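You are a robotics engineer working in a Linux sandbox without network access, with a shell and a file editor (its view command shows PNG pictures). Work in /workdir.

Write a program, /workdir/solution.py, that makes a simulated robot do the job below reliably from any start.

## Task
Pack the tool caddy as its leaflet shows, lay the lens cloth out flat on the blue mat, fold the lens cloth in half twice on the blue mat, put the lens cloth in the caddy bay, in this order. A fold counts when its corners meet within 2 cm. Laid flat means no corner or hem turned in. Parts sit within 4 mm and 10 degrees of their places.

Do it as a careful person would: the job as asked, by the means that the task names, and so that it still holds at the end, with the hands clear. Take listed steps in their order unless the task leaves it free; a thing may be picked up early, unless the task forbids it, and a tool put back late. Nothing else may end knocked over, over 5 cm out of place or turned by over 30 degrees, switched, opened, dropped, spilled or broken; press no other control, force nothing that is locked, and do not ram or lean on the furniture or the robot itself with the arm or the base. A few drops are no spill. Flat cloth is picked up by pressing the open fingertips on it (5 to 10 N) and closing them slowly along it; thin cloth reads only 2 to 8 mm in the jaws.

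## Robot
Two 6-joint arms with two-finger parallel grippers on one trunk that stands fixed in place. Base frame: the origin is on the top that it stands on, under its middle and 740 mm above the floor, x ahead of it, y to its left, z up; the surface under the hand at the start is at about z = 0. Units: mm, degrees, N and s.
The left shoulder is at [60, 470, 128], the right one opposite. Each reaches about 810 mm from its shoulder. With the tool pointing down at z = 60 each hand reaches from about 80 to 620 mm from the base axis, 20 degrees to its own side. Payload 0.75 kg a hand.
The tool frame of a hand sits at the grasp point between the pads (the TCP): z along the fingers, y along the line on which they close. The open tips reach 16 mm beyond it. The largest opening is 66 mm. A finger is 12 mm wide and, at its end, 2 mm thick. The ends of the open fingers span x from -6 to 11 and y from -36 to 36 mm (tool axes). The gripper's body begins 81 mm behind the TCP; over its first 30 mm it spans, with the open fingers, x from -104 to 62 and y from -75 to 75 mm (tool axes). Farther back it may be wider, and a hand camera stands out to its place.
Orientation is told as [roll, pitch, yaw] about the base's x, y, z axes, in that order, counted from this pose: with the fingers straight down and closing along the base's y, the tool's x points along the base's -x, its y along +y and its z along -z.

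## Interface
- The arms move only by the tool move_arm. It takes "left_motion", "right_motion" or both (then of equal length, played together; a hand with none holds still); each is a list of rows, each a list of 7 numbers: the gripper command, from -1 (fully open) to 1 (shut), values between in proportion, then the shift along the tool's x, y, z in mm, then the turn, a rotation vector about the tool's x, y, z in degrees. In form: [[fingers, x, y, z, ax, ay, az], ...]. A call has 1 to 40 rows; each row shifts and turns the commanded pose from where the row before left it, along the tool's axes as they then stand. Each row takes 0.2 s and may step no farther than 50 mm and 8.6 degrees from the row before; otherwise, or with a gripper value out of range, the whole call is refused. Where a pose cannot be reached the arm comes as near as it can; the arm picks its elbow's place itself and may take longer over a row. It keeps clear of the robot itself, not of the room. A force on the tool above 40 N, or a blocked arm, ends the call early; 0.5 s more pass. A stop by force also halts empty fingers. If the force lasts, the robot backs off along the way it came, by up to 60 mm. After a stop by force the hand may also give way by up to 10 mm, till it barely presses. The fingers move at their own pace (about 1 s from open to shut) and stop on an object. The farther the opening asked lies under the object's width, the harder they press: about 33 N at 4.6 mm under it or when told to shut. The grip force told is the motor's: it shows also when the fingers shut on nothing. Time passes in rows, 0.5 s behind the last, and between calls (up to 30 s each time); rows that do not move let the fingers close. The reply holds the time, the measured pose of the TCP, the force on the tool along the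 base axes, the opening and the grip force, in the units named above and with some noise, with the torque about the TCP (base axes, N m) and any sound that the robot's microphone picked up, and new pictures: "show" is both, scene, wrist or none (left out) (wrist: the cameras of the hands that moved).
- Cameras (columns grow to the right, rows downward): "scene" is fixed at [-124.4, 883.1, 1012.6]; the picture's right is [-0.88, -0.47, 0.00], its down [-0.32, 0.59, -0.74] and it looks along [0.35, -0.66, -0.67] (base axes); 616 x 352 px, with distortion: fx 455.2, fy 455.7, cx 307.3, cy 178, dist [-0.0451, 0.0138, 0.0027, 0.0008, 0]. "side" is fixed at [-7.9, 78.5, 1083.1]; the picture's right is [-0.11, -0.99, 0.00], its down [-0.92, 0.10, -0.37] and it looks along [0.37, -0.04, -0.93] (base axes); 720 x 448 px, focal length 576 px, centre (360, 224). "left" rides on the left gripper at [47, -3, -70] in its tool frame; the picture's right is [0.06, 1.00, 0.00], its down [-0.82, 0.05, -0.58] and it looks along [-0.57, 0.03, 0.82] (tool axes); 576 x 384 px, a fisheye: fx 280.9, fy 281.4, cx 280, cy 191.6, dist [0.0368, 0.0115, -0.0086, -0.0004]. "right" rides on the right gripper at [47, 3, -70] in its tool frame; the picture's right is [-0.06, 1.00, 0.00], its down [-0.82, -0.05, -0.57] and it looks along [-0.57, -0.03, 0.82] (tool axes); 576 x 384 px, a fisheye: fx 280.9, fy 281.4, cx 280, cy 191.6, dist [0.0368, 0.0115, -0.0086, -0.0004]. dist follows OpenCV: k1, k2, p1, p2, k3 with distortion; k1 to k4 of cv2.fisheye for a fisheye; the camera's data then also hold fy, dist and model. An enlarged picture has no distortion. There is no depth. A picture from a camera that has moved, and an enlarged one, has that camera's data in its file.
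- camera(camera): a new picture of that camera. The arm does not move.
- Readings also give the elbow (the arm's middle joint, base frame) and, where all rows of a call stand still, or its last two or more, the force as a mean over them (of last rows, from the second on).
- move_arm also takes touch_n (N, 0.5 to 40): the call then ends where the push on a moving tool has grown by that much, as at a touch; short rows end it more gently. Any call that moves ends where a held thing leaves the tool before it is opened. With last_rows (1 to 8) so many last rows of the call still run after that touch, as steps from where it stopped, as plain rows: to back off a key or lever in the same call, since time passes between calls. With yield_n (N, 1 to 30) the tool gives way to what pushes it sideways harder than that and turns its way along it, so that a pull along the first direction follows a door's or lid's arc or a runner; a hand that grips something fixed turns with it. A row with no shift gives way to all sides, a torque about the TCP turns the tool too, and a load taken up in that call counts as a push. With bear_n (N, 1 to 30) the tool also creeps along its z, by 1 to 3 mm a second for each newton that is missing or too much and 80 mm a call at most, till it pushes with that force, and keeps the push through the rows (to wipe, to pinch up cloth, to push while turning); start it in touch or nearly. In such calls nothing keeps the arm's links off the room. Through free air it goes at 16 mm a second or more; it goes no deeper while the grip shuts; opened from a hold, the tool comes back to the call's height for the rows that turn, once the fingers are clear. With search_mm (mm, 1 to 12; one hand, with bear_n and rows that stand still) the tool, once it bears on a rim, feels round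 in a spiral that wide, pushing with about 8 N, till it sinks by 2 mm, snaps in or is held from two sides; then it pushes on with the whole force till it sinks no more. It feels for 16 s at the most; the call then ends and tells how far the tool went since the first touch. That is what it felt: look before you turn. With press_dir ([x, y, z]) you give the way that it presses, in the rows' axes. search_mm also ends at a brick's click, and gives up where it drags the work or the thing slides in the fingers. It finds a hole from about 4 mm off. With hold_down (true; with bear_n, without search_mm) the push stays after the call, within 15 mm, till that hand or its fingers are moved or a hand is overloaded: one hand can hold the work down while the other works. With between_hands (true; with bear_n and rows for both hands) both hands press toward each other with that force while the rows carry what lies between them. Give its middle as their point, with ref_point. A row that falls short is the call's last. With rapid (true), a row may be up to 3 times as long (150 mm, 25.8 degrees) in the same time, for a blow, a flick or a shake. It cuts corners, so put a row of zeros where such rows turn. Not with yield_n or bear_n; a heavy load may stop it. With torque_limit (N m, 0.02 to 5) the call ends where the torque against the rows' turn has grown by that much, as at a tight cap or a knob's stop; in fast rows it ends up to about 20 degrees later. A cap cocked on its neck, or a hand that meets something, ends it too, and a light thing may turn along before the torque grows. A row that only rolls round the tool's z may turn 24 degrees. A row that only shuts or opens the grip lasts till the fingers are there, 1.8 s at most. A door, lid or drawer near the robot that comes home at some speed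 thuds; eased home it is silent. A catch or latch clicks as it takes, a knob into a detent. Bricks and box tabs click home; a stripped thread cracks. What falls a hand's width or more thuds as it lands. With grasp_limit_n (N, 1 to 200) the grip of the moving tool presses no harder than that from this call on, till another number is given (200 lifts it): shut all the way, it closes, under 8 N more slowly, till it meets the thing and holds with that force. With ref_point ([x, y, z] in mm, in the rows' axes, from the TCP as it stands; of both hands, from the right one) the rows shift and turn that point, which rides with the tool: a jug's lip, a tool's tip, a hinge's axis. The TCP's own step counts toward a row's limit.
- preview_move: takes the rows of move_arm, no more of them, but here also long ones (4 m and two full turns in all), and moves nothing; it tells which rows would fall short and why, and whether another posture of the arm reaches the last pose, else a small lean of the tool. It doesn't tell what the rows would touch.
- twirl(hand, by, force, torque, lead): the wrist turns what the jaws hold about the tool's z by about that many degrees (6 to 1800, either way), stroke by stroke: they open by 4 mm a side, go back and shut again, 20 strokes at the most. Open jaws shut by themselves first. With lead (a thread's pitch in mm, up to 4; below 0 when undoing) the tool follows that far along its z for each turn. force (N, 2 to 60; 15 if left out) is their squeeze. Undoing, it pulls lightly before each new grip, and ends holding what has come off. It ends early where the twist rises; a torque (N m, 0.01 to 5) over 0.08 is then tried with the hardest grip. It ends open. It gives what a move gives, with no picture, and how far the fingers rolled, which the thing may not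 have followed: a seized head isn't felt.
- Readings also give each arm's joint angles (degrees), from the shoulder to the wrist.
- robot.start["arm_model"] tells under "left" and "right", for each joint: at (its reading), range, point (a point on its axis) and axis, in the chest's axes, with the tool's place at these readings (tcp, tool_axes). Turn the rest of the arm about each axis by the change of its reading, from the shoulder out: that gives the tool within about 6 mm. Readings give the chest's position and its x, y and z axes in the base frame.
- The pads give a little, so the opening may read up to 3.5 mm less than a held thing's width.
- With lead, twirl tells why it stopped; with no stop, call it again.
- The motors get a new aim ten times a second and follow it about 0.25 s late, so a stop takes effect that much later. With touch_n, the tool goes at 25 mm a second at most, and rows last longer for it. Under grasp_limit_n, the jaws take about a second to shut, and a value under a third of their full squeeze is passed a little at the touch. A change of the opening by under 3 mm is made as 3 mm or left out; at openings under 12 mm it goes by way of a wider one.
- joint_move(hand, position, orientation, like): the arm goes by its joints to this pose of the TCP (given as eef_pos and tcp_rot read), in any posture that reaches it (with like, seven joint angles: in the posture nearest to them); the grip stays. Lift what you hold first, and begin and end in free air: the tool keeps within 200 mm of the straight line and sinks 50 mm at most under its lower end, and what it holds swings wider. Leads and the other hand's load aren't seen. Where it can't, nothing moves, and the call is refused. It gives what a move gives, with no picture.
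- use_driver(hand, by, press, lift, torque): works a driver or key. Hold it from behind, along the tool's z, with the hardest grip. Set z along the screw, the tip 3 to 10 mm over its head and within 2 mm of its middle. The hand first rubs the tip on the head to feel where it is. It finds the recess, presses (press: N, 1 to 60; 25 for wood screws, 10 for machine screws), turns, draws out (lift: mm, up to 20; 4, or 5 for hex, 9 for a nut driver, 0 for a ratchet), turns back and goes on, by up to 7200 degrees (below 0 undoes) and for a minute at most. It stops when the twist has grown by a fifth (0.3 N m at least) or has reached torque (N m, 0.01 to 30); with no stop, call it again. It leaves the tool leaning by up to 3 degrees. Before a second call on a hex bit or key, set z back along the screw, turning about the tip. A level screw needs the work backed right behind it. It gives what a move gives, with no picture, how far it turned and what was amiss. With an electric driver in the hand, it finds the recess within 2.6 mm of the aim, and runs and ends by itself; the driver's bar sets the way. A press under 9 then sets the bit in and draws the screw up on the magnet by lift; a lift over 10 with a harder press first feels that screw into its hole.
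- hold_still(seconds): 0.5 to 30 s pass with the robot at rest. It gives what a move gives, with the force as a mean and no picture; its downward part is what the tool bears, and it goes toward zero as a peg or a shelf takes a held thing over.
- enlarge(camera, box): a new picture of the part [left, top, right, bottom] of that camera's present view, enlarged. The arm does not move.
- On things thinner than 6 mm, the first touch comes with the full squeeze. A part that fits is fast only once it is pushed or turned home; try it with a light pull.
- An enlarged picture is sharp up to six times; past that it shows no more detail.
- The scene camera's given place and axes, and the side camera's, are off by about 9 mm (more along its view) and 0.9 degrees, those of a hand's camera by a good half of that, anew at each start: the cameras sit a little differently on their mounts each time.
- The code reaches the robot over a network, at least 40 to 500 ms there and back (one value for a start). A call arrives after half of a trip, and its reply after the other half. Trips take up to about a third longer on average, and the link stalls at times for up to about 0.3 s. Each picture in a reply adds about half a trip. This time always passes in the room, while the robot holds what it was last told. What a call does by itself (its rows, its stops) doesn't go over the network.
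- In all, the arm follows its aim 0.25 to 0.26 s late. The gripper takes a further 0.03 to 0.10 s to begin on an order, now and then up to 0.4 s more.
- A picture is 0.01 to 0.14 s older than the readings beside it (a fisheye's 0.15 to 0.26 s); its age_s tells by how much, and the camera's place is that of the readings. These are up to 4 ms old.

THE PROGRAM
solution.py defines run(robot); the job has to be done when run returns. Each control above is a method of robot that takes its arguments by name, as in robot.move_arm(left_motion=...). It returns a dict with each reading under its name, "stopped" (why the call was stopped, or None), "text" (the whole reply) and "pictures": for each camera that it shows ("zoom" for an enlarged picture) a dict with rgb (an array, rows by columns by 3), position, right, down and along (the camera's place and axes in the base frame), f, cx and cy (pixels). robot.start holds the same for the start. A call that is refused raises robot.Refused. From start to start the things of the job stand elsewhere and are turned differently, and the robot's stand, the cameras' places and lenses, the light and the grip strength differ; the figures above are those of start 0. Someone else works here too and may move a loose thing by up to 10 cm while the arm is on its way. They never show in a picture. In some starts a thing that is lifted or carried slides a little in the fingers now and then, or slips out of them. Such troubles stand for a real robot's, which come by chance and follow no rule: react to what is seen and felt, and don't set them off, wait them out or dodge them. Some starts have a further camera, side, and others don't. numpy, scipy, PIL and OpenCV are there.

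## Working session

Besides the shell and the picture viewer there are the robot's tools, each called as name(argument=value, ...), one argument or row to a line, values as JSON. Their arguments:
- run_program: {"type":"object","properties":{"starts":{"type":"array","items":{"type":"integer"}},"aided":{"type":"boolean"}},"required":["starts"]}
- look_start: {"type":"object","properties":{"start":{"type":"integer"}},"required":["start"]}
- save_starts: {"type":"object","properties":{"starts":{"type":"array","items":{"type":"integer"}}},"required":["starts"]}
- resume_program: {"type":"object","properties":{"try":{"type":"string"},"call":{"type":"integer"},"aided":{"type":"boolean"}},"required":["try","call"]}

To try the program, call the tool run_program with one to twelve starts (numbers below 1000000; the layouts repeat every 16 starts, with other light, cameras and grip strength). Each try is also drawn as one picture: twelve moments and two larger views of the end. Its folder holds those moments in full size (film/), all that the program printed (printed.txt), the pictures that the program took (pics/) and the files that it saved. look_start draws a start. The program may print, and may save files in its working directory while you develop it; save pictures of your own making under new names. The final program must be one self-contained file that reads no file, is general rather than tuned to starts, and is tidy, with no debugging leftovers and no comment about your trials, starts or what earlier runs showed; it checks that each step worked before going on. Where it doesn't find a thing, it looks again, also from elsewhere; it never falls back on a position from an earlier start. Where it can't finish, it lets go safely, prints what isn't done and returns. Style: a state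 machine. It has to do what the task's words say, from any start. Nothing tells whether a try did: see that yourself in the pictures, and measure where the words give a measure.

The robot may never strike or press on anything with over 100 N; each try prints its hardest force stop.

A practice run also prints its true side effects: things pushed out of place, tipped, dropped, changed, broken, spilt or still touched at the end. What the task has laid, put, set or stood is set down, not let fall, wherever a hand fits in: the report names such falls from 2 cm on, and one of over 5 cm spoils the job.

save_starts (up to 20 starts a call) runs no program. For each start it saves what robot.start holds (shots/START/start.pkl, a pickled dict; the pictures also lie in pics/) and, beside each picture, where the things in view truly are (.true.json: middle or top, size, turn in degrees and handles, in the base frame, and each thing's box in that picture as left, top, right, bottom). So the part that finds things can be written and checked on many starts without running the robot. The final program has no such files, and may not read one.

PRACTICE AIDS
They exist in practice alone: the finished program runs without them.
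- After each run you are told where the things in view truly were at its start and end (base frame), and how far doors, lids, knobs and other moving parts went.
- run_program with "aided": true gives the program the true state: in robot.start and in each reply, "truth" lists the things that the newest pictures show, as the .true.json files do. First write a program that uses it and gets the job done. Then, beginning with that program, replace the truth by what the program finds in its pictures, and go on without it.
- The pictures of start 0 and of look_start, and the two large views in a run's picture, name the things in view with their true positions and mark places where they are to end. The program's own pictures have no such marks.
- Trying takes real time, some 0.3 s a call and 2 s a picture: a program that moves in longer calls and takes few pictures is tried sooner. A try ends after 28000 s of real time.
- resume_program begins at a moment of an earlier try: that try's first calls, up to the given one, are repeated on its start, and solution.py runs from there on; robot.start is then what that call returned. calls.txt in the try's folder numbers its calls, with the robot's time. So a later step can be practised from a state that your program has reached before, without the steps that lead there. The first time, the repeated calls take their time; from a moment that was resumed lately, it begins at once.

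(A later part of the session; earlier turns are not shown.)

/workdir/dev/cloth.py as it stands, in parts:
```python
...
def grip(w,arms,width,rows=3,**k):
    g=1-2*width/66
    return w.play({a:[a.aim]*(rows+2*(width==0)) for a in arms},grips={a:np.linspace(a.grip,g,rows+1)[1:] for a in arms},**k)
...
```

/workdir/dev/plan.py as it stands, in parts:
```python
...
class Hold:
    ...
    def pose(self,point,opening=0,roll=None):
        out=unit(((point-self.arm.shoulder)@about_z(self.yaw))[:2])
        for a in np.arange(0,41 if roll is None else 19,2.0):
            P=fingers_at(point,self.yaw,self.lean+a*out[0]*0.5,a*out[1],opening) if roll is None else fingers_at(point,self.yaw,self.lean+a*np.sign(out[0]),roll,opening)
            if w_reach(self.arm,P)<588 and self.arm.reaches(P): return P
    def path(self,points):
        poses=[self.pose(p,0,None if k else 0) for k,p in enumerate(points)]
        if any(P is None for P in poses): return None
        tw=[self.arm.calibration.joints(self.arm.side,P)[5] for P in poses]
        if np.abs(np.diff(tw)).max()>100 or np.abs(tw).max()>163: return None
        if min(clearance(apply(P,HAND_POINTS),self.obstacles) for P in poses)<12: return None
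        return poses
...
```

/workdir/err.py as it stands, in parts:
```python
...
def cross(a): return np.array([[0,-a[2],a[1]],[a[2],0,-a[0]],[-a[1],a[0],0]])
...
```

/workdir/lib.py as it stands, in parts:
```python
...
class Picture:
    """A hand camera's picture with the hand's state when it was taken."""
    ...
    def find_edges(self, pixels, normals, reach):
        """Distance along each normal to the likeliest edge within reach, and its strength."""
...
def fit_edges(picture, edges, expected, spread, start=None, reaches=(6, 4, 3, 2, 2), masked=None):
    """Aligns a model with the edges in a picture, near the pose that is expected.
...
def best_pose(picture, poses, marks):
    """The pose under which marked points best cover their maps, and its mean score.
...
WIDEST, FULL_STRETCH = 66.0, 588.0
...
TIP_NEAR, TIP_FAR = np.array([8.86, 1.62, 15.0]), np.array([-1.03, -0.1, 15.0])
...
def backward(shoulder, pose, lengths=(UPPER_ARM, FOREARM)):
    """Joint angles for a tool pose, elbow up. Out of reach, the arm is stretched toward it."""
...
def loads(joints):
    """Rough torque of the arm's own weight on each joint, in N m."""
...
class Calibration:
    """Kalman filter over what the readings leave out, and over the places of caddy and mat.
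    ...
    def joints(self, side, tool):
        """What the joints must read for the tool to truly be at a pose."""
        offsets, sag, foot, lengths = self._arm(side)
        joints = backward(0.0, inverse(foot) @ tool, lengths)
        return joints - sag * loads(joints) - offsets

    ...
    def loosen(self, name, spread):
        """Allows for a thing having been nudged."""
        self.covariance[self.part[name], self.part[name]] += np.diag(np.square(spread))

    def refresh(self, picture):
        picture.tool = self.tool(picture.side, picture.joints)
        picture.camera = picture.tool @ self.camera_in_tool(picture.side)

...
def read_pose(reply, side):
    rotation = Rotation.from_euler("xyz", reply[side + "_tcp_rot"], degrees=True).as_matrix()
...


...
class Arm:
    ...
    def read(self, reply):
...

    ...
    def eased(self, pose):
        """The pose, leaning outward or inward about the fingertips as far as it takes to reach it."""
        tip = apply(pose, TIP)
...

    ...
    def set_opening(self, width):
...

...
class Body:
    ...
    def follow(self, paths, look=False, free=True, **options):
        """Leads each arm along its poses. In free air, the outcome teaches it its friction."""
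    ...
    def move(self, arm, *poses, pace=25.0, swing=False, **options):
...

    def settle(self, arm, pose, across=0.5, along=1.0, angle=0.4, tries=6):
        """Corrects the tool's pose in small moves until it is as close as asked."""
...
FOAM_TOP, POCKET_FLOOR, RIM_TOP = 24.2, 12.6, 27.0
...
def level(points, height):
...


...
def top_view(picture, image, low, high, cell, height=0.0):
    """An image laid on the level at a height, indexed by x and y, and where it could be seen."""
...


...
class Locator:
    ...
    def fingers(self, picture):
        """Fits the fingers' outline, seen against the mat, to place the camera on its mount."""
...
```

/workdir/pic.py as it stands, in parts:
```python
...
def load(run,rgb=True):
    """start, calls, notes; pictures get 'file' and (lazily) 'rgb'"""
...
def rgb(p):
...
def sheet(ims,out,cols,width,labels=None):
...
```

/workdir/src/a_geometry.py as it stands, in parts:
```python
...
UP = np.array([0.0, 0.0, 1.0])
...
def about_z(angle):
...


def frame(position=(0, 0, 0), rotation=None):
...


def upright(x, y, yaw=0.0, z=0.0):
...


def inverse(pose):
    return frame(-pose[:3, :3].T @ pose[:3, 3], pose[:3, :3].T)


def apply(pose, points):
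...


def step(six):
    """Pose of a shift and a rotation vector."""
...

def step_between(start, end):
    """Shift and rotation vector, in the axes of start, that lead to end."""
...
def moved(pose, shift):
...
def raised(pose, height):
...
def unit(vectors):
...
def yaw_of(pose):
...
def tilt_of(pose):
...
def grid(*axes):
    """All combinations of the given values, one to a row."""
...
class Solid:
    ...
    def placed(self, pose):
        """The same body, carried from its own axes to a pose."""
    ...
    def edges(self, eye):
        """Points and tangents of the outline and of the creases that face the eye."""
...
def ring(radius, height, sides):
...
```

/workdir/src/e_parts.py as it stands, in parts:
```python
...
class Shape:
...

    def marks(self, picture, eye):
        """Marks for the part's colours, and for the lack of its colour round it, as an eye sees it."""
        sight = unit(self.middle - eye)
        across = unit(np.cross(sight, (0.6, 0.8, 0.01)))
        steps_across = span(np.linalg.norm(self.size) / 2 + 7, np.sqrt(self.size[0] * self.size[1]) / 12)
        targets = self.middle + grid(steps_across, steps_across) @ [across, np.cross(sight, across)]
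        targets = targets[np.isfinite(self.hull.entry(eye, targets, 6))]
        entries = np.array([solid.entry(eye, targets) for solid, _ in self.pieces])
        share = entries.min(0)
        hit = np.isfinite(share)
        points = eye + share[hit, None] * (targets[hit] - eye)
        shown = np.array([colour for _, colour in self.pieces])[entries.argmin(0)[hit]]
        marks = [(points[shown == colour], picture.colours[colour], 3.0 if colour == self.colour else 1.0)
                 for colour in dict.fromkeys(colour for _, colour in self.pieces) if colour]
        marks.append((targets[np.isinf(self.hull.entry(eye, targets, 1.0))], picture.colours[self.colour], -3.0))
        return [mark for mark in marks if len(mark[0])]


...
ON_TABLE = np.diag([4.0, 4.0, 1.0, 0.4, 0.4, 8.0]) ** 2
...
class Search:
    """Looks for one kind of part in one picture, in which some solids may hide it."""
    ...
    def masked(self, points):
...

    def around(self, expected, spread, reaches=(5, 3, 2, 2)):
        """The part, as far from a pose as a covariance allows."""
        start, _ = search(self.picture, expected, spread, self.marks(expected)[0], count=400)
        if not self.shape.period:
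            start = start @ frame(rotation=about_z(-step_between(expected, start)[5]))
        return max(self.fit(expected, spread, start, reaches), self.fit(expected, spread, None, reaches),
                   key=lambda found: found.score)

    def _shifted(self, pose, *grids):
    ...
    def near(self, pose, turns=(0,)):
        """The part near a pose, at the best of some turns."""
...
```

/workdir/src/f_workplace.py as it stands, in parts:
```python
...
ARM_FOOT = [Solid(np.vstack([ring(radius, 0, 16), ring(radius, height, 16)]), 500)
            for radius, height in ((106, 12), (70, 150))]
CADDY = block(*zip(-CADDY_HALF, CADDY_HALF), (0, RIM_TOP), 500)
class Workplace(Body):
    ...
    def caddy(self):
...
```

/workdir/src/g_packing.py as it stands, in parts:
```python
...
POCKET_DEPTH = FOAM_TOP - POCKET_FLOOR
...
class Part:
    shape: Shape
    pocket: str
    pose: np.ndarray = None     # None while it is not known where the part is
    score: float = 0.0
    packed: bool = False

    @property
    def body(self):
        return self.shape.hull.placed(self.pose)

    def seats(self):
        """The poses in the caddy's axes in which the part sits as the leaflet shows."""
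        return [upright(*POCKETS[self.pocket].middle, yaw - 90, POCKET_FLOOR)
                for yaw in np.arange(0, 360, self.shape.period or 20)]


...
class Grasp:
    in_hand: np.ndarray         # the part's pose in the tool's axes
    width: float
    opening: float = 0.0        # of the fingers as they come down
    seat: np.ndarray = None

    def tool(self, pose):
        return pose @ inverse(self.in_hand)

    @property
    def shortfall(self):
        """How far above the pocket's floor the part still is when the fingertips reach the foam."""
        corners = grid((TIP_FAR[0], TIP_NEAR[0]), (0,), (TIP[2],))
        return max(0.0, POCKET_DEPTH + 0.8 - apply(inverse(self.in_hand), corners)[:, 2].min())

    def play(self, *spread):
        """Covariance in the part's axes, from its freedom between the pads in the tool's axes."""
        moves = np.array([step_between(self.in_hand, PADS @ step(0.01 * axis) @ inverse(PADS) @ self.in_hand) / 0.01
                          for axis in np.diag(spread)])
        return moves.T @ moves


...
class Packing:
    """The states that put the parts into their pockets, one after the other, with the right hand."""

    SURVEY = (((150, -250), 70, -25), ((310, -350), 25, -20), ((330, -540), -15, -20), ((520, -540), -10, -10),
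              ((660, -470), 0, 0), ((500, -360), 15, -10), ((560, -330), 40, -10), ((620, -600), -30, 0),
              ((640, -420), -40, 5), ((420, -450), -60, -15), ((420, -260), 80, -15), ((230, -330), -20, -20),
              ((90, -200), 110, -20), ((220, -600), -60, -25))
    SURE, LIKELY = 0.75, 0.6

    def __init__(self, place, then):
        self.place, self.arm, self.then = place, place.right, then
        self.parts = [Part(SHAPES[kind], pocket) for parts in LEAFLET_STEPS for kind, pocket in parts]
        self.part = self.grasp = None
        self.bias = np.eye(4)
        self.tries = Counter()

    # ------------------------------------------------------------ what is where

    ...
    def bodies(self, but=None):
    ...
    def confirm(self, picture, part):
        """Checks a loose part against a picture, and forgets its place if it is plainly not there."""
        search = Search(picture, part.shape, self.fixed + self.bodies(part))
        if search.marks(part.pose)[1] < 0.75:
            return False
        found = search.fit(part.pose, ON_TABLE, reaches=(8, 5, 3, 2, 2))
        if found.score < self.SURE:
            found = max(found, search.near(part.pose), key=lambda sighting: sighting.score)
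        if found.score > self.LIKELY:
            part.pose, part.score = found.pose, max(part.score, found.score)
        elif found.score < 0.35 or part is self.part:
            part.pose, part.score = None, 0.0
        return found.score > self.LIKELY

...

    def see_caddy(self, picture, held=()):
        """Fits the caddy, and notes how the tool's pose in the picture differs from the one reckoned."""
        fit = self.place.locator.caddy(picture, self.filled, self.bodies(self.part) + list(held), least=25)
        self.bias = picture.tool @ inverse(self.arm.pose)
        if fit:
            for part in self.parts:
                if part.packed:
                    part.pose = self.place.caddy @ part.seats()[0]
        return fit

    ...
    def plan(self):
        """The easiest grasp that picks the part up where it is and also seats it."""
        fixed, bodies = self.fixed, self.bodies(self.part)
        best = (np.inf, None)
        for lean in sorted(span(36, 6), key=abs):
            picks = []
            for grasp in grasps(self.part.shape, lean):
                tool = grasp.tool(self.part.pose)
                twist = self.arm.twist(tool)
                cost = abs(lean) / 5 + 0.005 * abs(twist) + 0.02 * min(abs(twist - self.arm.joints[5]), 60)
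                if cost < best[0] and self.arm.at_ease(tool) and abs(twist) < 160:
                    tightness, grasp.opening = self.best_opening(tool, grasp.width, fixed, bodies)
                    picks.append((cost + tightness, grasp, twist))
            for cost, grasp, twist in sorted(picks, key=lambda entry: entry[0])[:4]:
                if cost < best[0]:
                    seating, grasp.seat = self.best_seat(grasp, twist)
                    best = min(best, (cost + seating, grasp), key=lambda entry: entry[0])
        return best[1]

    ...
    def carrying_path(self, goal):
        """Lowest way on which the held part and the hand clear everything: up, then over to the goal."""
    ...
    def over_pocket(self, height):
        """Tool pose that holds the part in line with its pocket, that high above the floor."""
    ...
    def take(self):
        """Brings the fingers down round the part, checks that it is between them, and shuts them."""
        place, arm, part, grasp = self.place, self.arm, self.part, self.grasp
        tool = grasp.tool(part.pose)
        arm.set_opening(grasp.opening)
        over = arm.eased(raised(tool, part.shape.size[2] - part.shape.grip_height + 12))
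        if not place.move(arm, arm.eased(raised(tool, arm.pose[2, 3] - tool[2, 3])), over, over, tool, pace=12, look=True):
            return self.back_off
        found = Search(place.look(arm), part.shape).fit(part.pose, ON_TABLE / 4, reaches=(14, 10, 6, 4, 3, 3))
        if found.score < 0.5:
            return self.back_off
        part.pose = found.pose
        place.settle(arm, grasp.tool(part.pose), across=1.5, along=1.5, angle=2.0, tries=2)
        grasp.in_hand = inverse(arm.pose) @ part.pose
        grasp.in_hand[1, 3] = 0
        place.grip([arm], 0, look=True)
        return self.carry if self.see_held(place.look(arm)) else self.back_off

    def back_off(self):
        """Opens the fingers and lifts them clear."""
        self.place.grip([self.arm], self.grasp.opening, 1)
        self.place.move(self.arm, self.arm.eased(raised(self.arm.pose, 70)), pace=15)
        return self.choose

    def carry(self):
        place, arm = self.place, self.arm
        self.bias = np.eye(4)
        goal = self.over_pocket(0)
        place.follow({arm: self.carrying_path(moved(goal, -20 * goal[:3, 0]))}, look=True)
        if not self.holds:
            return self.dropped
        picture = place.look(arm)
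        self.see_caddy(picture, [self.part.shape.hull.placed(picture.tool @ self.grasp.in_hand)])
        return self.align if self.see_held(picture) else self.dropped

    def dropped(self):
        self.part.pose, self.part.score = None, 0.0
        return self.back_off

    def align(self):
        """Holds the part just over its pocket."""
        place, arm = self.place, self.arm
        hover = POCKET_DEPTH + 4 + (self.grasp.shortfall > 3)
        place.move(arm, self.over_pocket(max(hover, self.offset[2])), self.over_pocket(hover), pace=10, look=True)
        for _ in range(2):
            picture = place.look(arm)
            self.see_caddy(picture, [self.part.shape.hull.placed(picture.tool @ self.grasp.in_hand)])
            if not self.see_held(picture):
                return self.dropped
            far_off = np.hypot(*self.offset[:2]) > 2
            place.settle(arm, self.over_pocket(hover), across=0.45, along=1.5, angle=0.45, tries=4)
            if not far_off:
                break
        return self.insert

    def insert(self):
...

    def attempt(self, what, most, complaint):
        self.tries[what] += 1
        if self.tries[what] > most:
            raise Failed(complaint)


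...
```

```bash
cd /workdir; python3 - <<'E'
import re
def sub(f,a,b,n=1):
    s=open(f).read(); assert s.count(a)>=1,(f,a); open(f,'w').write(s.replace(a,b,n))
f='src/e_parts.py'
sub(f,'''    def marks(self, picture, eye):
''','''    def top(self, points):
        """Height of the part under the highest of some places."""
        shares = [solid.entry(point + 100 * UP, point[None])[0] for point in level(points, 0) for solid, _ in self.pieces]
        return 100 * (1 - min(shares))

    def marks(self, picture, eye):
''')
sub(f,'''    def around(self, expected, spread, reaches=(5, 3, 2, 2)):
        """The part, as far from a pose as a covariance allows."""
        start, _ = search(self.picture, expected, spread, self.marks(expected)[0], count=400)
        if not self.shape.period:
            start = start @ frame(rotation=about_z(-step_between(expected, start)[5]))
        return max(self.fit(expected, spread, start, reaches), self.fit(expected, spread, None, reaches),
                   key=lambda found: found.score)
''','''    def trace(self, pose):
        """The part's clear edges just as the picture has them, as points and tangents in its axes."""
        local = inverse(self.picture.camera) @ pose
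        eye = inverse(local)[:3, 3]
        points, tangents = self.shape.edges(eye)
        across = unit(np.cross(tangents, points - eye))
        pixels = self.picture.pixels(apply(local, points))
        per_mm = self.picture.pixels(apply(local, points + across)) - pixels
        offsets, strength = self.picture.find_edges(pixels, unit(per_mm), 6)
        clear = (strength > 8) & ~self.masked(apply(pose, points))
        return (points + across * (offsets / np.linalg.norm(per_mm, axis=1))[:, None])[clear], tangents[clear]

    def seated(self, seat):
        """Whether the part shows above the foam as it does in its seat."""
        spread = np.diag([0.7, 0.7, 0.3, 0.3, 0.3, 1.0 if self.shape.period else 0.01]) ** 2
        fit = fit_edges(self.picture, self.shape.edges, seat, spread, None, (5, 4, 3, 3),
                        lambda points: self.masked(points) | (points[:, 2] < FOAM_TOP + 1))
        points, image, _ = self.marks(fit.pose)[0][0]
        points = points[apply(fit.pose, points)[:, 2] > FOAM_TOP + 1]
        coloured = len(points) and best_pose(self.picture, [fit.pose], [(points, image, 1.0)])[1] > 0.72
        return fit.share > 0.42 and (coloured or self.shape.colour == "dark")
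''')
sub('src/f_workplace.py','(70, 150))]','(72, 230))]')
sub('src/a_geometry.py','''def inverse(pose):''','''def levelled(pose, z=0.0):
    return upright(*pose[:2, 3], yaw_of(pose), z)


def inverse(pose):''')
f='src/g_packing.py'
sub(f,'''    seat: np.ndarray = None

''','''    seat: np.ndarray = None
    edges: tuple = ()           # as the hand's camera saw them when the fingers had shut

''')
sub(f,'''        self.bias = np.eye(4)
        self.tries = Counter()
''','''        self.bias = np.eye(4)
        self.spurned = []           # tool poses that did not get a part picked up
        self.tries = Counter()
''')
sub(f,'''        found = search.fit(part.pose, ON_TABLE, reaches=(8, 5, 3, 2, 2))
        if found.score < self.SURE:
            found = max(found, search.near(part.pose), key=lambda sighting: sighting.score)
''','''        found = search.fit(levelled(part.pose), ON_TABLE, reaches=(8, 5, 3, 2, 2))
        if found.score < self.SURE:
            found = max(found, search.near(levelled(part.pose)), key=lambda sighting: sighting.score)
''')
s=open(f).read()
a=s.index('    def see_caddy('); b=s.index('    @property\n    def holds')
s=s[:a]+'''    def see_caddy(self, picture, pose):
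        """Fits the caddy, with the part in work at a pose, and notes how far off the tool was reckoned."""
        solids = self.bodies(self.part) + [self.part.shape.hull.placed(pose)]
        fit = self.place.locator.caddy(picture, self.filled, solids, least=25)
        self.bias = picture.tool @ inverse(self.arm.pose)
        for part in self.parts:
            if part.packed:
                part.pose = self.place.caddy @ part.seats()[0]
        return fit

    def see_held(self, picture):
        """Measures how far the part has slid in the fingers. Tells whether it is still held."""
        grasp = self.grasp
        expected = picture.tool @ grasp.in_hand
        self.see_caddy(picture, expected)
        expected = picture.tool @ grasp.in_hand
        spread = grasp.play(1.0, 0.2, 0.5, 0.2, 3.0, 0.3) + np.diag([0, 0, 8.0, 0, 0, 0]) ** 2
        fits = [fit_edges(picture, lambda eye: grasp.edges, expected, spread, raised(expected, -slide),
                          (8, 6, 4, 3, 3), Search(picture, self.part.shape).masked) for slide in (0, 3, 6, 9, 13, 18)]
        fit = max(fits, key=lambda fit: fit.share - 0.04 * np.sqrt(abs(fit.change[2])))
        if fit.share > 0.7 and (fit.change[2] < -1.0 or abs(fit.change[2]) > 2.5 or tilt_of(step(fit.change)) > 2.5):
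            grasp.in_hand = inverse(picture.tool) @ fit.pose
        return self.holds

'''+s[b:]
s=s.replace('''                cost = abs(lean) / 5 + 0.005 * abs(twist) + 0.02 * min(abs(twist - self.arm.joints[5]), 60)
''','''                cost = abs(lean) / 5 + 0.005 * abs(twist) + 0.02 * min(abs(twist - self.arm.joints[5]), 60)
                cost += 5 * sum(np.linalg.norm(step_between(tool, other)) < 28 for other in self.spurned)
''')
a=s.index('        place.grip([arm], 0, look=True)'); b=s.index('    def attempt(')
s=s[:a]+'''        place.grip([arm], 0, look=True)
        return self.feel if self.holds else self.back_off

    def feel(self):
        """Measures how the part sits between the shut fingers."""
        grasp, picture = self.grasp, self.place.look(self.arm)
        search = Search(picture, self.part.shape)
        found = search.fit(picture.tool @ grasp.in_hand, grasp.play(1.5, 0.8, 1.0, 0.6, 1.0, 1.2),
                           reaches=(12, 8, 6, 4, 3, 3))
        if found.score > 0.5:
            grasp.in_hand = inverse(picture.tool) @ found.pose
        grasp.edges = search.trace(picture.tool @ grasp.in_hand)
        return self.carry

    def back_off(self):
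        """Opens the fingers and lifts them clear."""
        self.spurned.append(self.grasp.tool(self.part.pose))
        self.place.grip([self.arm], self.grasp.opening, 1)
        self.place.move(self.arm, self.arm.eased(raised(self.arm.pose, 70)), pace=15)
        return self.choose

    def carry(self):
        place, arm = self.place, self.arm
        self.bias = np.eye(4)
        goal = self.over_pocket(0)
        place.follow({arm: self.carrying_path(moved(goal, -20 * goal[:3, 0]))}, look=True)
        return self.align if self.holds and self.see_held(place.look(arm)) else self.release

    def align(self):
        """Holds the part just over its pocket."""
        place, arm = self.place, self.arm
        self.attempt((self.part.pocket, "align"), 6, f"the {self.part.pocket} does not go into its pocket")
        place.move(arm, self.over_pocket(max(self.hover, self.offset[2])), self.over_pocket(self.hover),
                   pace=10, look=True)
        for _ in range(3):
            if not self.holds or not self.see_held(place.look(arm)):
                return self.release
            far_off = np.hypot(*self.offset[:2]) > 2
            place.settle(arm, self.over_pocket(self.hover), across=0.5, along=1.5, angle=0.5, tries=3)
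            if not far_off:
                break
        return self.insert

    def insert(self):
        """Lowers the part into its pocket. Where it meets the foam, it is tried again a little aside."""
        place, arm = self.place, self.arm
        entry = POCKET_DEPTH - np.clip(8 / arm.stiffness, 3.5, 5.5)
        place.move(arm, self.over_pocket(entry), pace=3, free=False)
        for aside in self.TAPS:
            if not self.holds:
                return self.release
            if self.offset[2] < POCKET_DEPTH - 2:
                return self.sink
            over = moved(self.over_pocket(self.hover), aside)
            place.move(arm, raised(arm.pose, self.hover - self.offset[2]), over, over, over,
                       moved(self.over_pocket(entry), aside), pace=3, free=False)
            if not aside.any() and self.has_slid():
                break
        return self.withdraw

    def has_slid(self):
        before = self.grasp.in_hand
        self.see_held(self.place.look(self.arm))
        return self.grasp.in_hand is not before

    def sink(self):
        """Lowers the part until it stands on the pocket's floor, or the fingertips reach the foam."""
        place, arm, grasp = self.place, self.arm, self.grasp
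        for beyond in (-0.5, 2.0):
            place.move(arm, raised(arm.pose, grasp.shortfall - beyond - self.offset[2]), pace=3, free=False)
            if not self.holds or self.offset[2] < grasp.shortfall + 2.3:
                return self.release
        return self.release if self.has_slid() and self.offset[2] < grasp.shortfall + 2.3 else self.withdraw

    def withdraw(self):
        self.place.move(self.arm, raised(self.arm.pose, self.hover + 3 - self.offset[2]), pace=4, free=False)
        return self.align

    def release(self):
        """Lets the part go, and looks from above whether it is in its pocket."""
        place, arm, part, grasp = self.place, self.arm, self.part, self.grasp
        felt_home = self.holds and self.offset[2] < 2.3
        place.grip([arm], grasp.width + 7, 2)
        clear = raised(arm.pose, part.shape.size[2] - part.shape.grip_height + 15)
        place.move(arm, arm.eased(clear), pace=12, free=False)
        arm.set_opening(WIDEST)
        over = self.over_pocket(0)
        back = moved(over, over[:3, 0] * (1, 1, 0) * 30)
        place.move(arm, arm.eased(raised(clear, max(0, 115 - clear[2, 3]))), arm.eased(raised(back, 135 - back[2, 3])),
                   look=True)
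        picture = place.look(arm)
        place.calibration.loosen("caddy", (1.0, 1.0, 0.3))
        self.see_caddy(picture, place.caddy @ grasp.seat)
        part.pose = place.caddy @ grasp.seat
        if not Search(picture, part.shape, self.bodies(part)).seated(part.pose):
            return self.lost
        part.packed = felt_home
        return self.choose if felt_home else self.press_home

    def press_home(self):
        """Feels with the fingertips how high the part's top is, and rubs it home if it stands proud."""
        place, arm, part, grasp = self.place, self.arm, self.part, self.grasp
        width = max(8.0, grasp.width - 14)
        arm.set_opening(width)
        tool = grasp.tool(part.pose)
        tips = apply(tool, np.array([TIP_NEAR, TIP_FAR] * 2) * (1, 0, 1) + grid((0,), (-width / 2, width / 2), (0, 0)))
        top = POCKET_FLOOR + part.shape.top(apply(inverse(part.pose), tips))
        touch = inverse(self.bias) @ raised(tool, top - tips[:, 2].min())
        press = raised(touch, -np.clip(5 / arm.stiffness, 1.5, 4.0))
        place.move(arm, raised(touch, arm.pose[2, 3] - touch[2, 3]), raised(touch, 12), pace=15)
        place.move(arm, raised(press, 1), pace=3, free=False)
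        rub = [moved(press, part.pose[:3, :3] @ (x, y, 0)) for x, y in ((5, 0), (-5, 0), (0, 0), (0, 2.5), (0, -2.5), (0, 0))]
        for _ in range(2):
            if arm.pose[2, 3] - touch[2, 3] > 2.0:
                place.move(arm, *rub, pace=2.5, free=False)
        self.proud = arm.pose[2, 3] - touch[2, 3]
        part.packed = self.proud < 3.0
        place.move(arm, raised(touch, 25), pace=10, free=False)
        return self.choose if part.packed else self.regrip

    def regrip(self):
        """Takes a part that stands proud in its pocket out again."""
        place, arm, grasp = self.place, self.arm, self.grasp
        tool = self.over_pocket(max(grasp.shortfall, min(self.proud, POCKET_DEPTH)))
        place.grip([arm], grasp.width + 8, 1)
        place.move(arm, raised(tool, 15), tool, pace=6, free=False)
        place.grip([arm], 0)
        if not self.holds:
            return self.release
        place.move(arm, raised(arm.pose, 25), pace=6, free=False, look=True)
        return self.carry

    def lost(self):
        self.part.pose, self.part.score = None, 0.0
        return self.choose

'''+s[b:]
s=s.replace('''    SURE, LIKELY = 0.75, 0.6
''','''    SURE, LIKELY = 0.75, 0.6
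    TAPS = np.vstack([np.zeros(3), ring(1.4, 0, 5), ring(2.6, 0, 8)])
''')
s=s.replace('''    @property
    def offset(self):''','''    @property
    def hover(self):
        return POCKET_DEPTH + 4 + (self.grasp.shortfall > 3)

    @property
    def offset(self):''')
s=s.replace('''        self.part = self.grasp = None
''','''        self.part = self.grasp = None
        self.proud = 0.0
''')
open(f,'w').write(s)
E
sed -n '/def take/,/def feel/p' src/g_packing.py; cat dev/cloth.py dev/plan.py dev/cl10.py
```

```text
    def take(self):
        """Brings the fingers down round the part, checks that it is between them, and shuts them."""
        place, arm, part, grasp = self.place, self.arm, self.part, self.grasp
        tool = grasp.tool(part.pose)
        arm.set_opening(grasp.opening)
        over = arm.eased(raised(tool, part.shape.size[2] - part.shape.grip_height + 12))
        if not place.move(arm, arm.eased(raised(tool, arm.pose[2, 3] - tool[2, 3])), over, over, tool, pace=12, look=True):
            return self.back_off
        found = Search(place.look(arm), part.shape).fit(part.pose, ON_TABLE / 4, reaches=(14, 10, 6, 4, 3, 3))
        if found.score < 0.5:
            return self.back_off
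        part.pose = found.pose
        place.settle(arm, grasp.tool(part.pose), across=1.5, along=1.5, angle=2.0, tries=2)
        grasp.in_hand = inverse(arm.pose) @ part.pose
        grasp.in_hand[1, 3] = 0
        place.grip([arm], 0, look=True)
        return self.feel if self.holds else self.back_off

    def feel(self):
def tips(point,yaw,lean=(0,0)):
    P=hand_pose(point,yaw,lean)@frame(-TIP)
    return raised(P,5*abs(P[2,0]))
def reach_tips(arm,point,yaw,least=0,way=None,most=66,avoid=(),width=0):
    way=unit(np.subtract(point,arm.shoulder)[:2]) if way is None else np.array(way,float)[:2]
    for a in np.arange(least,most+1,2.0):
        P=tips(point,yaw,way*a)
        if arm.reaches(P) and w_reach(arm,P)<588 and min(clearance(hand_points(raised(P,h),width),avoid) for h in (0,30,60))>10: return P
    print('  !! unreachable',arm.side,point); return P
def w_reach(arm,P): return np.linalg.norm(P[:3,3]-200*P[:3,2]-arm.shoulder)
def together(w,goals,pace=15,**k):
    paths={a:[] for a in goals}; last={a:a.pose for a in goals}
    for i in range(len(next(iter(goals.values())))):
        n=max(len(a.line(last[a],g[i],pace)) for a,g in goals.items())
        for a,g in goals.items():
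            paths[a]+=a.line(last[a],g[i],pace,count=n); last[a]=g[i]
    if len(goals)==2:
        gap=min(clearance(hand_points(p,w.left.opening),hand_solids(q,w.right.opening)) for p,q in zip(paths[w.left],paths[w.right]))
        if gap<12: print('  !! hand gap',round(gap))
    return w.follow(paths,**k)
def press(w,goals,depth=None):
    if depth is None:
        depth={a:4/a.stiffness for a in goals}
        if not together(w,{a:[raised(P,5)] for a,P in goals.items()},pace=10): return None
    for k in range(5):
        if not w.follow({a:[raised(P,-depth[a])] for a,P in goals.items()},free=False): return None
        todo=[a for a in goals if not 8<a.force[2]<22]
        if not todo: break
        for a in todo: depth[a]+=np.clip((12-a.force[2])/a.stiffness,-4,4)
    return depth
def grip(w,arms,width,rows=3,**k):
    g=1-2*width/66
    return w.play({a:[a.aim]*(rows+2*(width==0)) for a in arms},grips={a:np.linspace(a.grip,g,rows+1)[1:] for a in arms},**k)
def pinch(w,goals,rows=2):
    depth=press(w,goals)
    if depth is None: return False
    if not grip(w,list(goals),0,rows):
        press(w,goals,depth); grip(w,list(goals),0,1)
    together(w,{a:[raised(P,12)] for a,P in goals.items()},pace=8,look=True)
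    print('  holds',*[(a.side[0],a.opening) for a in goals]); return all(a.opening>0.7 for a in goals)
MATBOX=[170,140,430,370]
def own(w,c,maty=190):
    return apply(w.mat@inverse(upright(370,maty)),np.array(c['own_corners']))
def flat(p,z): return np.array([p[0],p[1],z],float)
def seer(w):
    maty=round((w.mat[1,3]-40)/50)*50+40
    def see(say=True):
        r=w.robot.enlarge(camera='side',box=[150,100,520,380]); c=truth(r,'lens cloth')[0]; C=own(w,c,maty)
        if say: print(' [%d]'%len(w.robot.calls),' '.join('%d,%d,%d'%tuple(p) for p in C),c['lies_open'],int(c['top_z']))
        return C,c['lies_open']
    return see
def scrape_pose(edge,inward,W,outside,roll,yaw,lean=0,floor=2.0):
    """outer fingertip on the floor, `outside` beyond the edge; lean about the closing line"""
    ahead=about_z(yaw)[:,0]
    Rm=turn(np.cross(inward,UP)*roll)@hand_pose((0,0,0),yaw,ahead[:2]*lean)[:3,:3]
    sgn=-np.sign(Rm[:,1]@inward)
    tip=flat(edge-inward*outside,floor+5*abs(Rm[2,0]))
    return frame(tip-Rm@(TIP+(0,sgn*W/2,0)),Rm)
def fingers_at(point,yaw,lean=0,roll=0,opening=0):
    ahead=about_z(yaw)[:,0]
    rotation=turn(ahead*roll)@hand_pose((0,0,0),yaw,ahead[:2]*lean)[:3,:3]
    return frame(point+(5*abs(rotation[2,0])+opening/2*abs(rotation[2,1]))*UP-rotation@TIP,rotation)
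def room(w):
    c=w.caddy
    S=[block((-178,178),(-106,106),(0,27),500),block((-165,-8),(-62,96),(0,44),500),block((-112,-83),(-52,0),(0,61),500),block((-112,-83),(-94,-64),(0,91),500),block((-166,-12),(-94,-60),(0,47),500),
       Solid(np.vstack([grid((196,390),(-192,235),(0,)),grid((348,390),(-192,235),(258,))]),500)]
    return [s.placed(c) for s in S]+[block((-500,900),(-900,900),(-50,0),500)]
class Hold:
    def __init__(self,arm,yaw,lean,obstacles): self.arm,self.yaw,self.lean,self.obstacles=arm,yaw,lean,obstacles
    def pose(self,point,opening=0,roll=None):
        out=unit(((point-self.arm.shoulder)@about_z(self.yaw))[:2])
        for a in np.arange(0,41 if roll is None else 19,2.0):
            P=fingers_at(point,self.yaw,self.lean+a*out[0]*0.5,a*out[1],opening) if roll is None else fingers_at(point,self.yaw,self.lean+a*np.sign(out[0]),roll,opening)
            if w_reach(self.arm,P)<588 and self.arm.reaches(P): return P
    def path(self,points):
        poses=[self.pose(p,0,None if k else 0) for k,p in enumerate(points)]
        if any(P is None for P in poses): return None
        tw=[self.arm.calibration.joints(self.arm.side,P)[5] for P in poses]
        if np.abs(np.diff(tw)).max()>100 or np.abs(tw).max()>163: return None
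        if min(clearance(apply(P,HAND_POINTS),self.obstacles) for P in poses)<12: return None
        return poses
def arm_points(arm,P,opening):
    j=arm.calibration.joints(arm.side,P); wrist=P[:3,3]-HAND_LENGTH*P[:3,2]
    return wrist-np.linspace(0,FOREARM,11)[:,None]*(about_z(j[0])@about_y(j[1]+j[2]))[:,2]
def gap(a,P,b,Q,opening):
    A,B=arm_points(a,P,opening),arm_points(b,Q,opening); SP,SQ=hand_solids(P,opening),hand_solids(Q,opening)
    return min(clearance(hand_points(P,opening),SQ),clearance(A,SQ)-32,clearance(B,SP)-32,np.linalg.norm(A[:,None]-B,axis=2).min()-64)
def plan(w,tracks,ways,obstacles=None):
    obstacles=room(w) if obstacles is None else obstacles; options={}
    for arm,points in tracks.items():
        options[arm]=[]
        for side,lean in itertools.product((1,-1),span(32,4)):
            h=Hold(arm,heading(ways[arm])+90*side,lean,obstacles); poses=h.path(points)
            if poses: options[arm].append((lean**2+0.5*max(180-tilt_of(P) for P in poses)**2+abs(arm.calibration.joints(arm.side,poses[0])[5]),h,poses))
        if not options[arm]: print('  no plan',arm.side,np.round(points[0])); return None
    for combo in sorted(itertools.product(*options.values()),key=lambda c:sum(o[0] for o in c)):
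        if len(combo)==2:
            (_,a,A),(_,b,B)=combo
            if any(gap(a.arm,P,b.arm,Q,45)<18 for P,Q in zip(A,B)): continue
        print('  plan',[(h.arm.side[0],round(wrap(h.yaw)),int(h.lean),[round(180-tilt_of(P)) for P in ps]) for _,h,ps in combo]); return {h.arm:h for _,h,_ in combo}
    print('  no pair')
def reach_over(w,goals,height=70):
    """both hands to poses above the cloth"""
    for a,P in goals.items():
        if np.linalg.norm(a.pose[:3,3]-P[:3,3])>150 or abs(wrap(yaw_of(a.pose)-yaw_of(P)))>30:
            back=unit((a.shoulder-P[:3,3])*(1,1,0))*60*(len(goals)>1); w.travel(a,moved(P,back+(height+20)*UP),height=110)
    together(w,{a:[raised(a.pose,max(0,height-a.pose[2,3])),raised(P,height),raised(P,30)] for a,P in goals.items()},pace=30,look=True)
def gather(w,holds,hems,ways,G,W,anchored=True,roll=0,floor=2.8,rows=6):
    """inner finger G from the hem point, outer finger W before it"""
    goals={}
    for a,h in holds.items():
        s=np.sign(about_z(h.yaw)[:,1]@ways[a])
        goals[a]=h.pose(flat(hems[a]+ways[a]*(G-W/2),floor),W,s*roll); a.set_opening(W)
        if goals[a] is None: print('  !! far'); goals[a]=fingers_at(flat(hems[a]+ways[a]*(G-W/2),floor),h.yaw,h.lean+18*np.sign(h.lean),s*roll,W)
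    reach_over(w,goals); depth=press(w,goals)
    if depth is None: return False
    sh=np.r_[np.linspace(0,1,rows+1)[1:]]; g0={a:a.grip for a in goals}
    paths={a:[moved(P,ways[a]*W/2*s*anchored-(depth[a]+W/2*s*np.sin(np.radians(roll)))*UP) for s in sh] for a,P in goals.items()}
    if not w.follow(paths,free=False,look=True,grips={a:g0[a]+(1-g0[a])*sh for a in goals}):
        ends={a:raised(p[-1],depth[a]) for a,p in paths.items()}; press(w,ends,depth); grip(w,list(goals),0,1)
    print('  closed',*[(a.side[0],a.opening,((a.tip-hems[a])@ways[a]).round(1),a.tip[2].round(1),a.force[2]) for a in goals])
    together(w,{a:[raised(a.pose,16)] for a in goals},pace=8,look=True)
    print('  holds',*[(a.side[0],a.opening) for a in goals]); return all(a.opening>0.6 for a in goals)
def lead(w,holds,tracks,opening=0,**k):
    return together(w,{a:[h.pose(p,opening) for p in tracks[a]] for a,h in holds.items()},**k)
def unroll(w,holds,ends,way,z,length):
    grip(w,list(holds),50,1,look=True)
    lead(w,holds,{a:[flat(ends[a],z),flat(ends[a]+way*length,z)] for a in holds},50,pace=10,look=True)
    together(w,{a:[raised(a.pose,20),a.pose@frame((0,0,-85))] for a in holds},pace=25)
def watcher(w):
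    maty=round((w.mat[1,3]-40)/50)*50+40; cam='side' if 'side' in w.robot.start['pictures'] else 'scene'; p=w.robot.start['pictures'][cam]
    d=grid((200,570),(maty-390,maty+160),(0,))-p['position']; px=np.c_[d@p['right'],d@p['down']]/(d@p['along'])[:,None]*p['f']+(p['cx'],p['cy'])
    box=[int(v) for v in np.r_[np.maximum(px.min(0),0),np.minimum(px.max(0),np.array(p['rgb'].shape[1::-1])-1)]]
    def see(tag=''):
        r=w.robot.enlarge(camera=cam,box=box); c=truth(r,'lens cloth')[0]; C=own(w,c,maty)
        print(' [%d]'%len(w.robot.calls),tag,' '.join('%d,%d,%d'%tuple(p) for p in C),c['lies_open'],int(c['top_z']))
        return C,c['lies_open']
    return see,maty
VARIANTS=[dict(one=(37,32,True,0),many=(32,44,True,4),hover=4,flip=0),dict(one=(30,42,True,2),many=(32,44,True,4),hover=3,flip=1),
          dict(one=(37,32,False,0),many=(40,50,False,4),hover=4,flip=1),dict(one=(24,36,True,2),many=(40,52,True,4),hover=2,flip=0)]
def survey(w,maty):
    R=w.right; toW=w.caddy@inverse(upright(392,maty-280)); found={}
    for P in [gaze((150,-250,0),330,70,-25),gaze((310,-350,0),330,25,-20),gaze((330,-540,0),330,-15,-20),gaze((520,-540,0),330,-10,-10),gaze((660,-470,0),330,0,0),gaze((500,-360,0),330,15,-10)]:
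        w.travel(R,P,look=True); w.robot.note('survey')
        for t in w.reply.get('truth') or []:
            if t['name'] in ('solder pump','tip pack','pocket multimeter','meter battery','flux bottle','solder spool','tip cleaner','wire spool'): found[tuple(t['centre'])]=t
    for t in sorted(found.values(),key=lambda t:-t['centre'][0]):
        p=flat(apply(toW,t['centre']),max(t['size'][2]+45,95)); b=heading(p-R.shoulder)
        yaw=b if t['size'][0]==t['size'][1] else b+wrap(t['yaw']-b,180)
        P=reach_tips(R,p,yaw,most=36)
        if R.reaches(P) and clearance(hand_points(P,66),room(w)[5:])>10: w.travel(R,P,look=True,height=max(120,p[2]+15)); w.robot.note('close',t)
def trial(robot):
    w=begin(robot); R,L=w.right,w.left; m=w.mat[:3,3]; see,maty=watcher(w); X,Y=np.eye(3)[:2]
    C=np.array(truth(robot.start,'lens cloth')[0]['own_corners'])
    layout=LAYOUT[tuple(truth(robot.start,"solder pump")[0]["centre"][:2])]; V=VARIANTS[{0:0,5:1,1:0,2:1,6:2,10:3,3:0,4:1,7:2,8:2,9:3,11:3}[layout]]; print(V,maty)
    survey(w,maty)
    def overview(tag):
        together(w,{R:[tips((260,m[1]-330,200),20)],L:[raised(L.pose,max(0,130-L.pose[2,3]))]},pace=45); w.travel(L,gaze(m-(20,20,0),370,-60,-25,slant=40),look=True)
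        w.travel(L,tips((260,m[1]+260,200),-40)); r=see(tag); snap(w); return r
    C=apply(w.caddy@inverse(upright(392,maty-280)),C)
    end=(C[2]+C[3])/2; along=unit((C[0]+C[1])/2-end); spot=end+16*along; spot[2]=1; yaw=heading(-along)
    P=tips(spot,yaw); w.travel(R,raised(P,50),look=True); pinch(w,{R:P},3)
    w.move(R,raised(P,30),tips(spot+(-90,0,150),yaw),reach_tips(R,(330,-350,350),yaw,20),pace=30)
    hd=-15 if maty>150 else -5; d=about_z(hd)[:,0]; wide=np.array([245,m[1]-(55 if maty>150 else 35),0])
    def at(s,z): return reach_tips(R,wide+s*d+z*UP,hd)
    w.move(R,at(-60,340),swing=True,pace=35)
    w.move(R,*[at(s,z) for s,z in [(-60,245),(-10,210),(60,155),(140,80),(200,30),(222,12)]],pace=25); grip(w,[R],50,1)
    w.move(R,R.pose@frame((0,0,-80)),pace=25)
    C,op=overview('strip')
    def hem(C,way):
        i=int(np.argmin([(C[k]+C[(k+1)%4])@way for k in range(4)])); a,b=i,(i+1)%4; na,nb=(i-1)%4,(i+2)%4
        return (a,na,b,nb) if (C[a]-C[b])@np.cross(UP,way)>0 else (b,nb,a,na)
    def corner(c,n,left):
        way=unit((C[n]-C[c])*(1,1,0)); return flat(C[c]+np.cross(UP,way)*(-11 if left else 11),2),way
    def take(holds,corners):
        spec=V['one']
        for attempt in range(3):
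            hw={a:corner(*v) for a,v in corners.items()}
            gather(w,{a:holds[a] for a in corners},{a:v[0] for a,v in hw.items()},{a:v[1] for a,v in hw.items()},*spec,floor=2+0.8*(spec[0]>spec[1]))
            corners={a:v for a,v in corners.items() if a.opening<0.6}
            if not corners: return spec[0]
            C[:]=see('missed')[0]; spec=(37+8*attempt,32+8*attempt,False,0)
        raise SystemExit
    def lay_tracks(G):
        yr=m[1]-140+11+(10 if maty<150 else 0); far=m[0]-140+240-G; e=37-G
        pts=[(240,150),(190,255+e),(145,250+e),(195,205+e),(285+e/2,140+e/2),(365+e,70),(far-25,28),(far,10)]
        return {R:[np.array([x,yr,z]) for x,z in pts],L:[np.array([x,yr+221-5*(k==0),z]) for k,(x,z) in enumerate(pts)]}
    for it in range(3):
        l,ln,r,rn=hem(C,X); print('LAY')
        if it==0 or op<0.7:
            p,way=corner(l,ln,True); holds={L:Hold(L,heading(way)-90,12,[])}; V1=V['one']; V['one']=(37,32,False,0); take(holds,{L:(l,ln,True)})
            pivot=C[ln]; t0=L.tip; y0=holds[L].yaw
            w.move(L,*[tips(flat(pivot+about_z(-a)@(t0-pivot),8),y0-a*0.8,about_z(y0-a*0.8)[:2,0]*(12+a/4)) for a in np.linspace(0,(50 if maty>150 else 58)*(it==0),6)],pace=14,look=True); C,_=see('fan')
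            p,way=corner(r,rn,False)
            holds[R]=Hold(R,heading(way)+90,16,[]); G=take(holds,{R:(r,rn,False)}); V['one']=V1
            holds={R:Hold(R,90,12,[]),L:Hold(L,-90,12,[])}
        else:
            hw={L:corner(l,ln,True),R:corner(r,rn,False)}; T=lay_tracks(37)
            holds=plan(w,{a:[hw[a][0]]+T[a] for a in (L,R)},{a:hw[a][1] for a in (L,R)})
            G=take(holds,{L:(l,ln,True),R:(r,rn,False)})
            for h in holds.values(): h.yaw=90*np.sign(wrap(h.yaw))
        T=lay_tracks(G); together(w,{L:[raised(L.pose,30)],R:[raised(R.pose,30)]},pace=20)
        lead(w,holds,{a:t[:3] for a,t in T.items()},pace=28); print('  hang',(L.tip-R.tip).round(),L.force[1],R.force[1],L.opening,R.opening)
        lead(w,holds,{a:t[3:] for a,t in T.items()},pace=22); unroll(w,holds,{a:t[-1] for a,t in T.items()},X,3+V['hover'],G+15)
        C,op=overview('laid'); sides=[np.linalg.norm(C[k]-C[k-1]) for k in range(4)]; print('  sides',np.round(sides))
        if op>0.97 and min(sides)>230: break
    print('FOLD1'); n,nn,f,fn=hem(C,Y); G=V['one'][0]
    for near,far in ((R,L),(L,R))[::1 if maty>100 else -1]:
        ids={near:(n,nn,True),far:(f,fn,False)}; hw={a:corner(*v) for a,v in ids.items()}; way=unit(hw[R][1]+hw[L][1]); yf=m[1]-25
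        def spot(a,y,z): return flat(hw[a][0]+way*(y-hw[a][0][1])/way[1],z)
        pull={a:[spot(a,hw[a][0][1]+G+8,50),spot(a,hw[a][0][1]+G-10,85),spot(a,yf-163-37+G*0+0,90)] for a in ids}
        pull={a:t[:2]+[spot(a,yf-163-(37-G),90)] for a,t in pull.items()}
        arc=lambda end:[flat(end-way*s,z) for s,z in ((88,85),(55,62),(18,27),(0,11))]
        holds=plan(w,{a:[hw[a][0]+way*16]+pull[a]+arc(spot(a,yf-G,0))+[spot(a,yf+20,20)] for a in ids},{a:way for a in ids})
        if holds: break
    G=take(holds,ids); lead(w,holds,pull,pace=18,look=True); C,_=see('pulled')
    ends={near:C[nn]-way*(G-2)+unit(C[fn]-C[nn])*11,far:C[fn]-way*(G-2)+unit(C[nn]-C[fn])*11}
    lead(w,holds,{a:arc(e) for a,e in ends.items()},pace=18); see('down'); unroll(w,holds,ends,way,4.5+V['hover'],G+15)
    C,op=overview('fold1'); print('RESULT1',(C[n]-C[nn]).round(),(C[f]-C[fn]).round())
    G,W,anch,roll=V['many']; way=unit((C[n]+C[nn]-C[f]-C[fn])*(1,1,0)); right=np.cross(UP,way); pairs=((f,fn),(n,nn))
    spine=min((C[a]+C[b])@right/2 for a,b in pairs)+118
    def place(s,t): return flat(way*s+right*t,2)
    sf=min(C[f]@way,C[fn]@way); sn=(C[n]+C[nn])@way/2; short=abs((C[f]-C[fn])@way)
    hems={L:place(sf,max(C[f]@right,C[fn]@right)+11),R:place(sf,(C[f]+C[fn])@right/2+118-12)}; G+=short/2; W+=short/2
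    shift=((C[n]+C[nn]-C[f]-C[fn])@right)/2*right
    ends={a:p+way*(sn-sf-(G-short/2-3))+shift for a,p in hems.items()}
    def arc2(start,goal,end):
        d=np.linalg.norm((goal-start)[:2]); return [flat(start+(goal-start)*s,h*d+z) for s,h,z in [(.12,.16,10),(.35,.36,8),(.5,.42,8),(.65,.34,8),(.88,.12,end),(1,0,end)]]
    T={a:arc2(hems[a]+way*G,ends[a],15) for a in (L,R)}
    holds=plan(w,{a:[hems[a]+way*10]+T[a]+[flat(ends[a]+way*50,10)] for a in (L,R)},{L:way,R:way})
    gather(w,holds,hems,{L:way,R:way},G,W,anch,roll,2)
    lead(w,holds,{a:t[:3] for a,t in T.items()},pace=16,look=True); see('up'); lead(w,holds,{a:t[3:] for a,t in T.items()},pace=16); unroll(w,holds,ends,way,8+V['hover'],G+15)
    C,op=overview('fold2'); print('RESULT2',round(max(np.linalg.norm((a-b)[:2]) for a in C for b in C)))
    G,W,anch,roll=V['many']; G+=10; W+=10; diag=unit(right-way); aside=np.cross(UP,diag); spot=flat(diag*(C@diag).min()+aside*(C@aside).mean(),2); bay=apply(w.caddy,(90,0,0)); length=165-G
    out=unit((1,-1,0))*(1 if V['flip'] else -1); tail=bay-out*78
    T=[flat(spot+diag*(G+s),z) for s,z in ((10,50),(55,110),(100,length+25))]+[flat(tail+out*s,z) for s,z in ((-5,length+50),(-5,length+8),(45,length*0.7),(length-25,40),(length,20))]
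    holds=plan(w,{R:[spot+diag*10]+T},{R:diag}); gather(w,holds,{R:spot},{R:diag},G,W,anch,roll,2)
    lead(w,holds,{R:T[:3]},pace=18,look=True); see('hangs'); lead(w,holds,{R:[raised(frame(T[2]),25)[:3,3]]+T[3:]},pace=18); see('in bay')
    grip(w,[R],24,2,look=True); w.move(R,R.pose@frame((0,0,-90)),look=True); w.park(R)
    C,op=see('end'); print('RESULT3',round(max(np.linalg.norm((a-b)[:2]) for a in C for b in C)),(C.mean(0)-bay).round())
```

```bash
cd /workdir; python3 - <<'E'
def sub(f,a,b,n=1):
    s=open(f).read(); assert s.count(a)>=1,(f,a); open(f,'w').write(s.replace(a,b,n))
sub('src/g_packing.py','''        place.move(arm, raised(arm.pose, 25), pace=6, free=False, look=True)
        return self.carry
''','''        grasp.in_hand = inverse(self.bias @ arm.pose) @ raised(self.part.pose, self.proud)
        place.move(arm, raised(arm.pose, 25), pace=6, free=False, look=True)
        return self.feel
''')
E
cat tv.py; python3 - <<'E'
import sys; sys.path.insert(0,'/workdir')
import pic,pickle,glob,json
from lib import *
np.set_printoptions(suppress=True,precision=0,linewidth=200)
ims=[];lab=[]
for s in range(12):
    st,calls,notes=pic.load(f'017_start{s}'); cal=Calibration.__new__(Calibration); cal.__dict__.update(pickle.loads([n for n in notes if n[1]=='snap'][0][2])['cal'])
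    k=[n[0] for n in notes if n[1]=='survey'][2]; r=calls[k-1][2]; data=r['pictures']['right']; pic.rgb(data)
    j=backward(cal.shoulder['right'],read_pose(r,'right')); P=Picture(data,'right',j,r['right_grip_width'],None,None); cal.refresh(P)
    C=np.array([t for t in st['truth'] if t['name']=='lens cloth'][0]['own_corners']); print(s,C.ravel(),round(cal.place('caddy')[1,3]))
    m=C.mean(0); v,_=top_view(P,P.rgb,m[:2]-(150,100),m[:2]+(150,100),1.0); ims.append(np.clip(v[::-1,::-1]*1.2,0,255).astype(np.uint8)); lab.append(s)
pic.sheet(ims,'tmp/a.png',6,1320,lab)
E
```

```text
"""tv.py out cols width run:calls ... : top views of the mat from the fixed camera's enlarged pictures / wrist pictures"""
import sys,pic,pickle,re
from lib import *
def calib(notes):
    cal=Calibration.__new__(Calibration); cal.__dict__.update(pickle.loads([n for n in notes if n[1]=='snap'][0][2])['cal']); return cal
def picture(cal,r,side):
    p=r['pictures'][side]; pic.rgb(p); j=backward(cal.shoulder[side],read_pose(r,side)); T=cal.tool(side,j)
    return Picture(p,side,j,r[side+'_grip_width'],T,T@cal.camera_in_tool(side))
def topview(cal,r,cam,half=175,cell=1.0,centre=None):
    m=cal.place('mat')[:3,3] if centre is None else centre; pts=level(grid(m[0]+span(half,cell)[::-1],m[1]+span(half,cell)[::-1]),3); n=int(len(pts)**.5)
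    p=r['pictures'][cam]; im=pic.rgb(p)
    if cam=='zoom':
        d=pts-p['position']; px=np.c_[d@p['right'],d@p['down']]/(d@p['along'])[:,None]*p['f']+(p['cx'],p['cy'])
    else: px=picture(cal,r,cam).project(pts)
    return cv2.remap(im,px.reshape(n,n,2).astype(np.float32),None,cv2.INTER_CUBIC)
if __name__=='__main__':
    ims=[];lab=[]
    for a in sys.argv[4:]:
        run,cam,sel=a.split(':'); st,calls,notes=pic.load(run); cal=calib(notes)
        zs=[n+1 for n,c in enumerate(calls) if cam in c[2]['pictures']]
        for s in sel.split(','):
            ns=[zs[int(s[1:])]] if s[0]=='#' and int(s[1:])<len(zs) else [] if s[0]=='#' else [n for n in zs if int(s.split('-')[0])<=n<=int(s.split('-')[-1])]
            for n in ns: ims.append(topview(cal,calls[n-1][2],cam)); lab.append(f'{run[9:]}:{n}')
    pic.sheet(ims,sys.argv[1],int(sys.argv[2]),int(sys.argv[3]),lab)
0 [ 203. -391.    1.  212. -504.    1.  451. -471.    1.  439. -394.    1.] -91
1 [ 179. -535.    1.  191. -646.    1.  429. -610.    1.  415. -529.    1.] -188
2 [ 191. -524.    1.  191. -637.    1.  432. -622.    1.  426. -541.    1.] -192
3 [ 204. -484.    1.  224. -597.    1.  458. -540.    1.  439. -465.    1.] -138
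4 [ 177. -484.    1.  188. -598.    1.  426. -560.    1.  413. -481.    1.] -138
5 [ 179. -413.    1.  181. -527.    1.  422. -507.    1.  414. -428.    1.] -86
6 [ 203. -491.    1.  212. -603.    1.  452. -571.    1.  439. -493.    1.] -188
7 [ 261. -452.    1.  260. -566.    1.  501. -552.    1.  495. -473.    1.] -138
8 [ 203. -441.    1.  212. -554.    1.  451. -521.    1.  439. -444.    1.] -142
9 [ 214. -480.    1.  240. -589.    1.  471. -519.    1.  447. -444.    1.] -137
10 [ 198. -543.    1.  211. -655.    1.  449. -612.    1.  433. -534.    1.] -189
11 [ 203. -441.    1.  212. -553.    1.  451. -521.    1.  439. -443.    1.] -146
```

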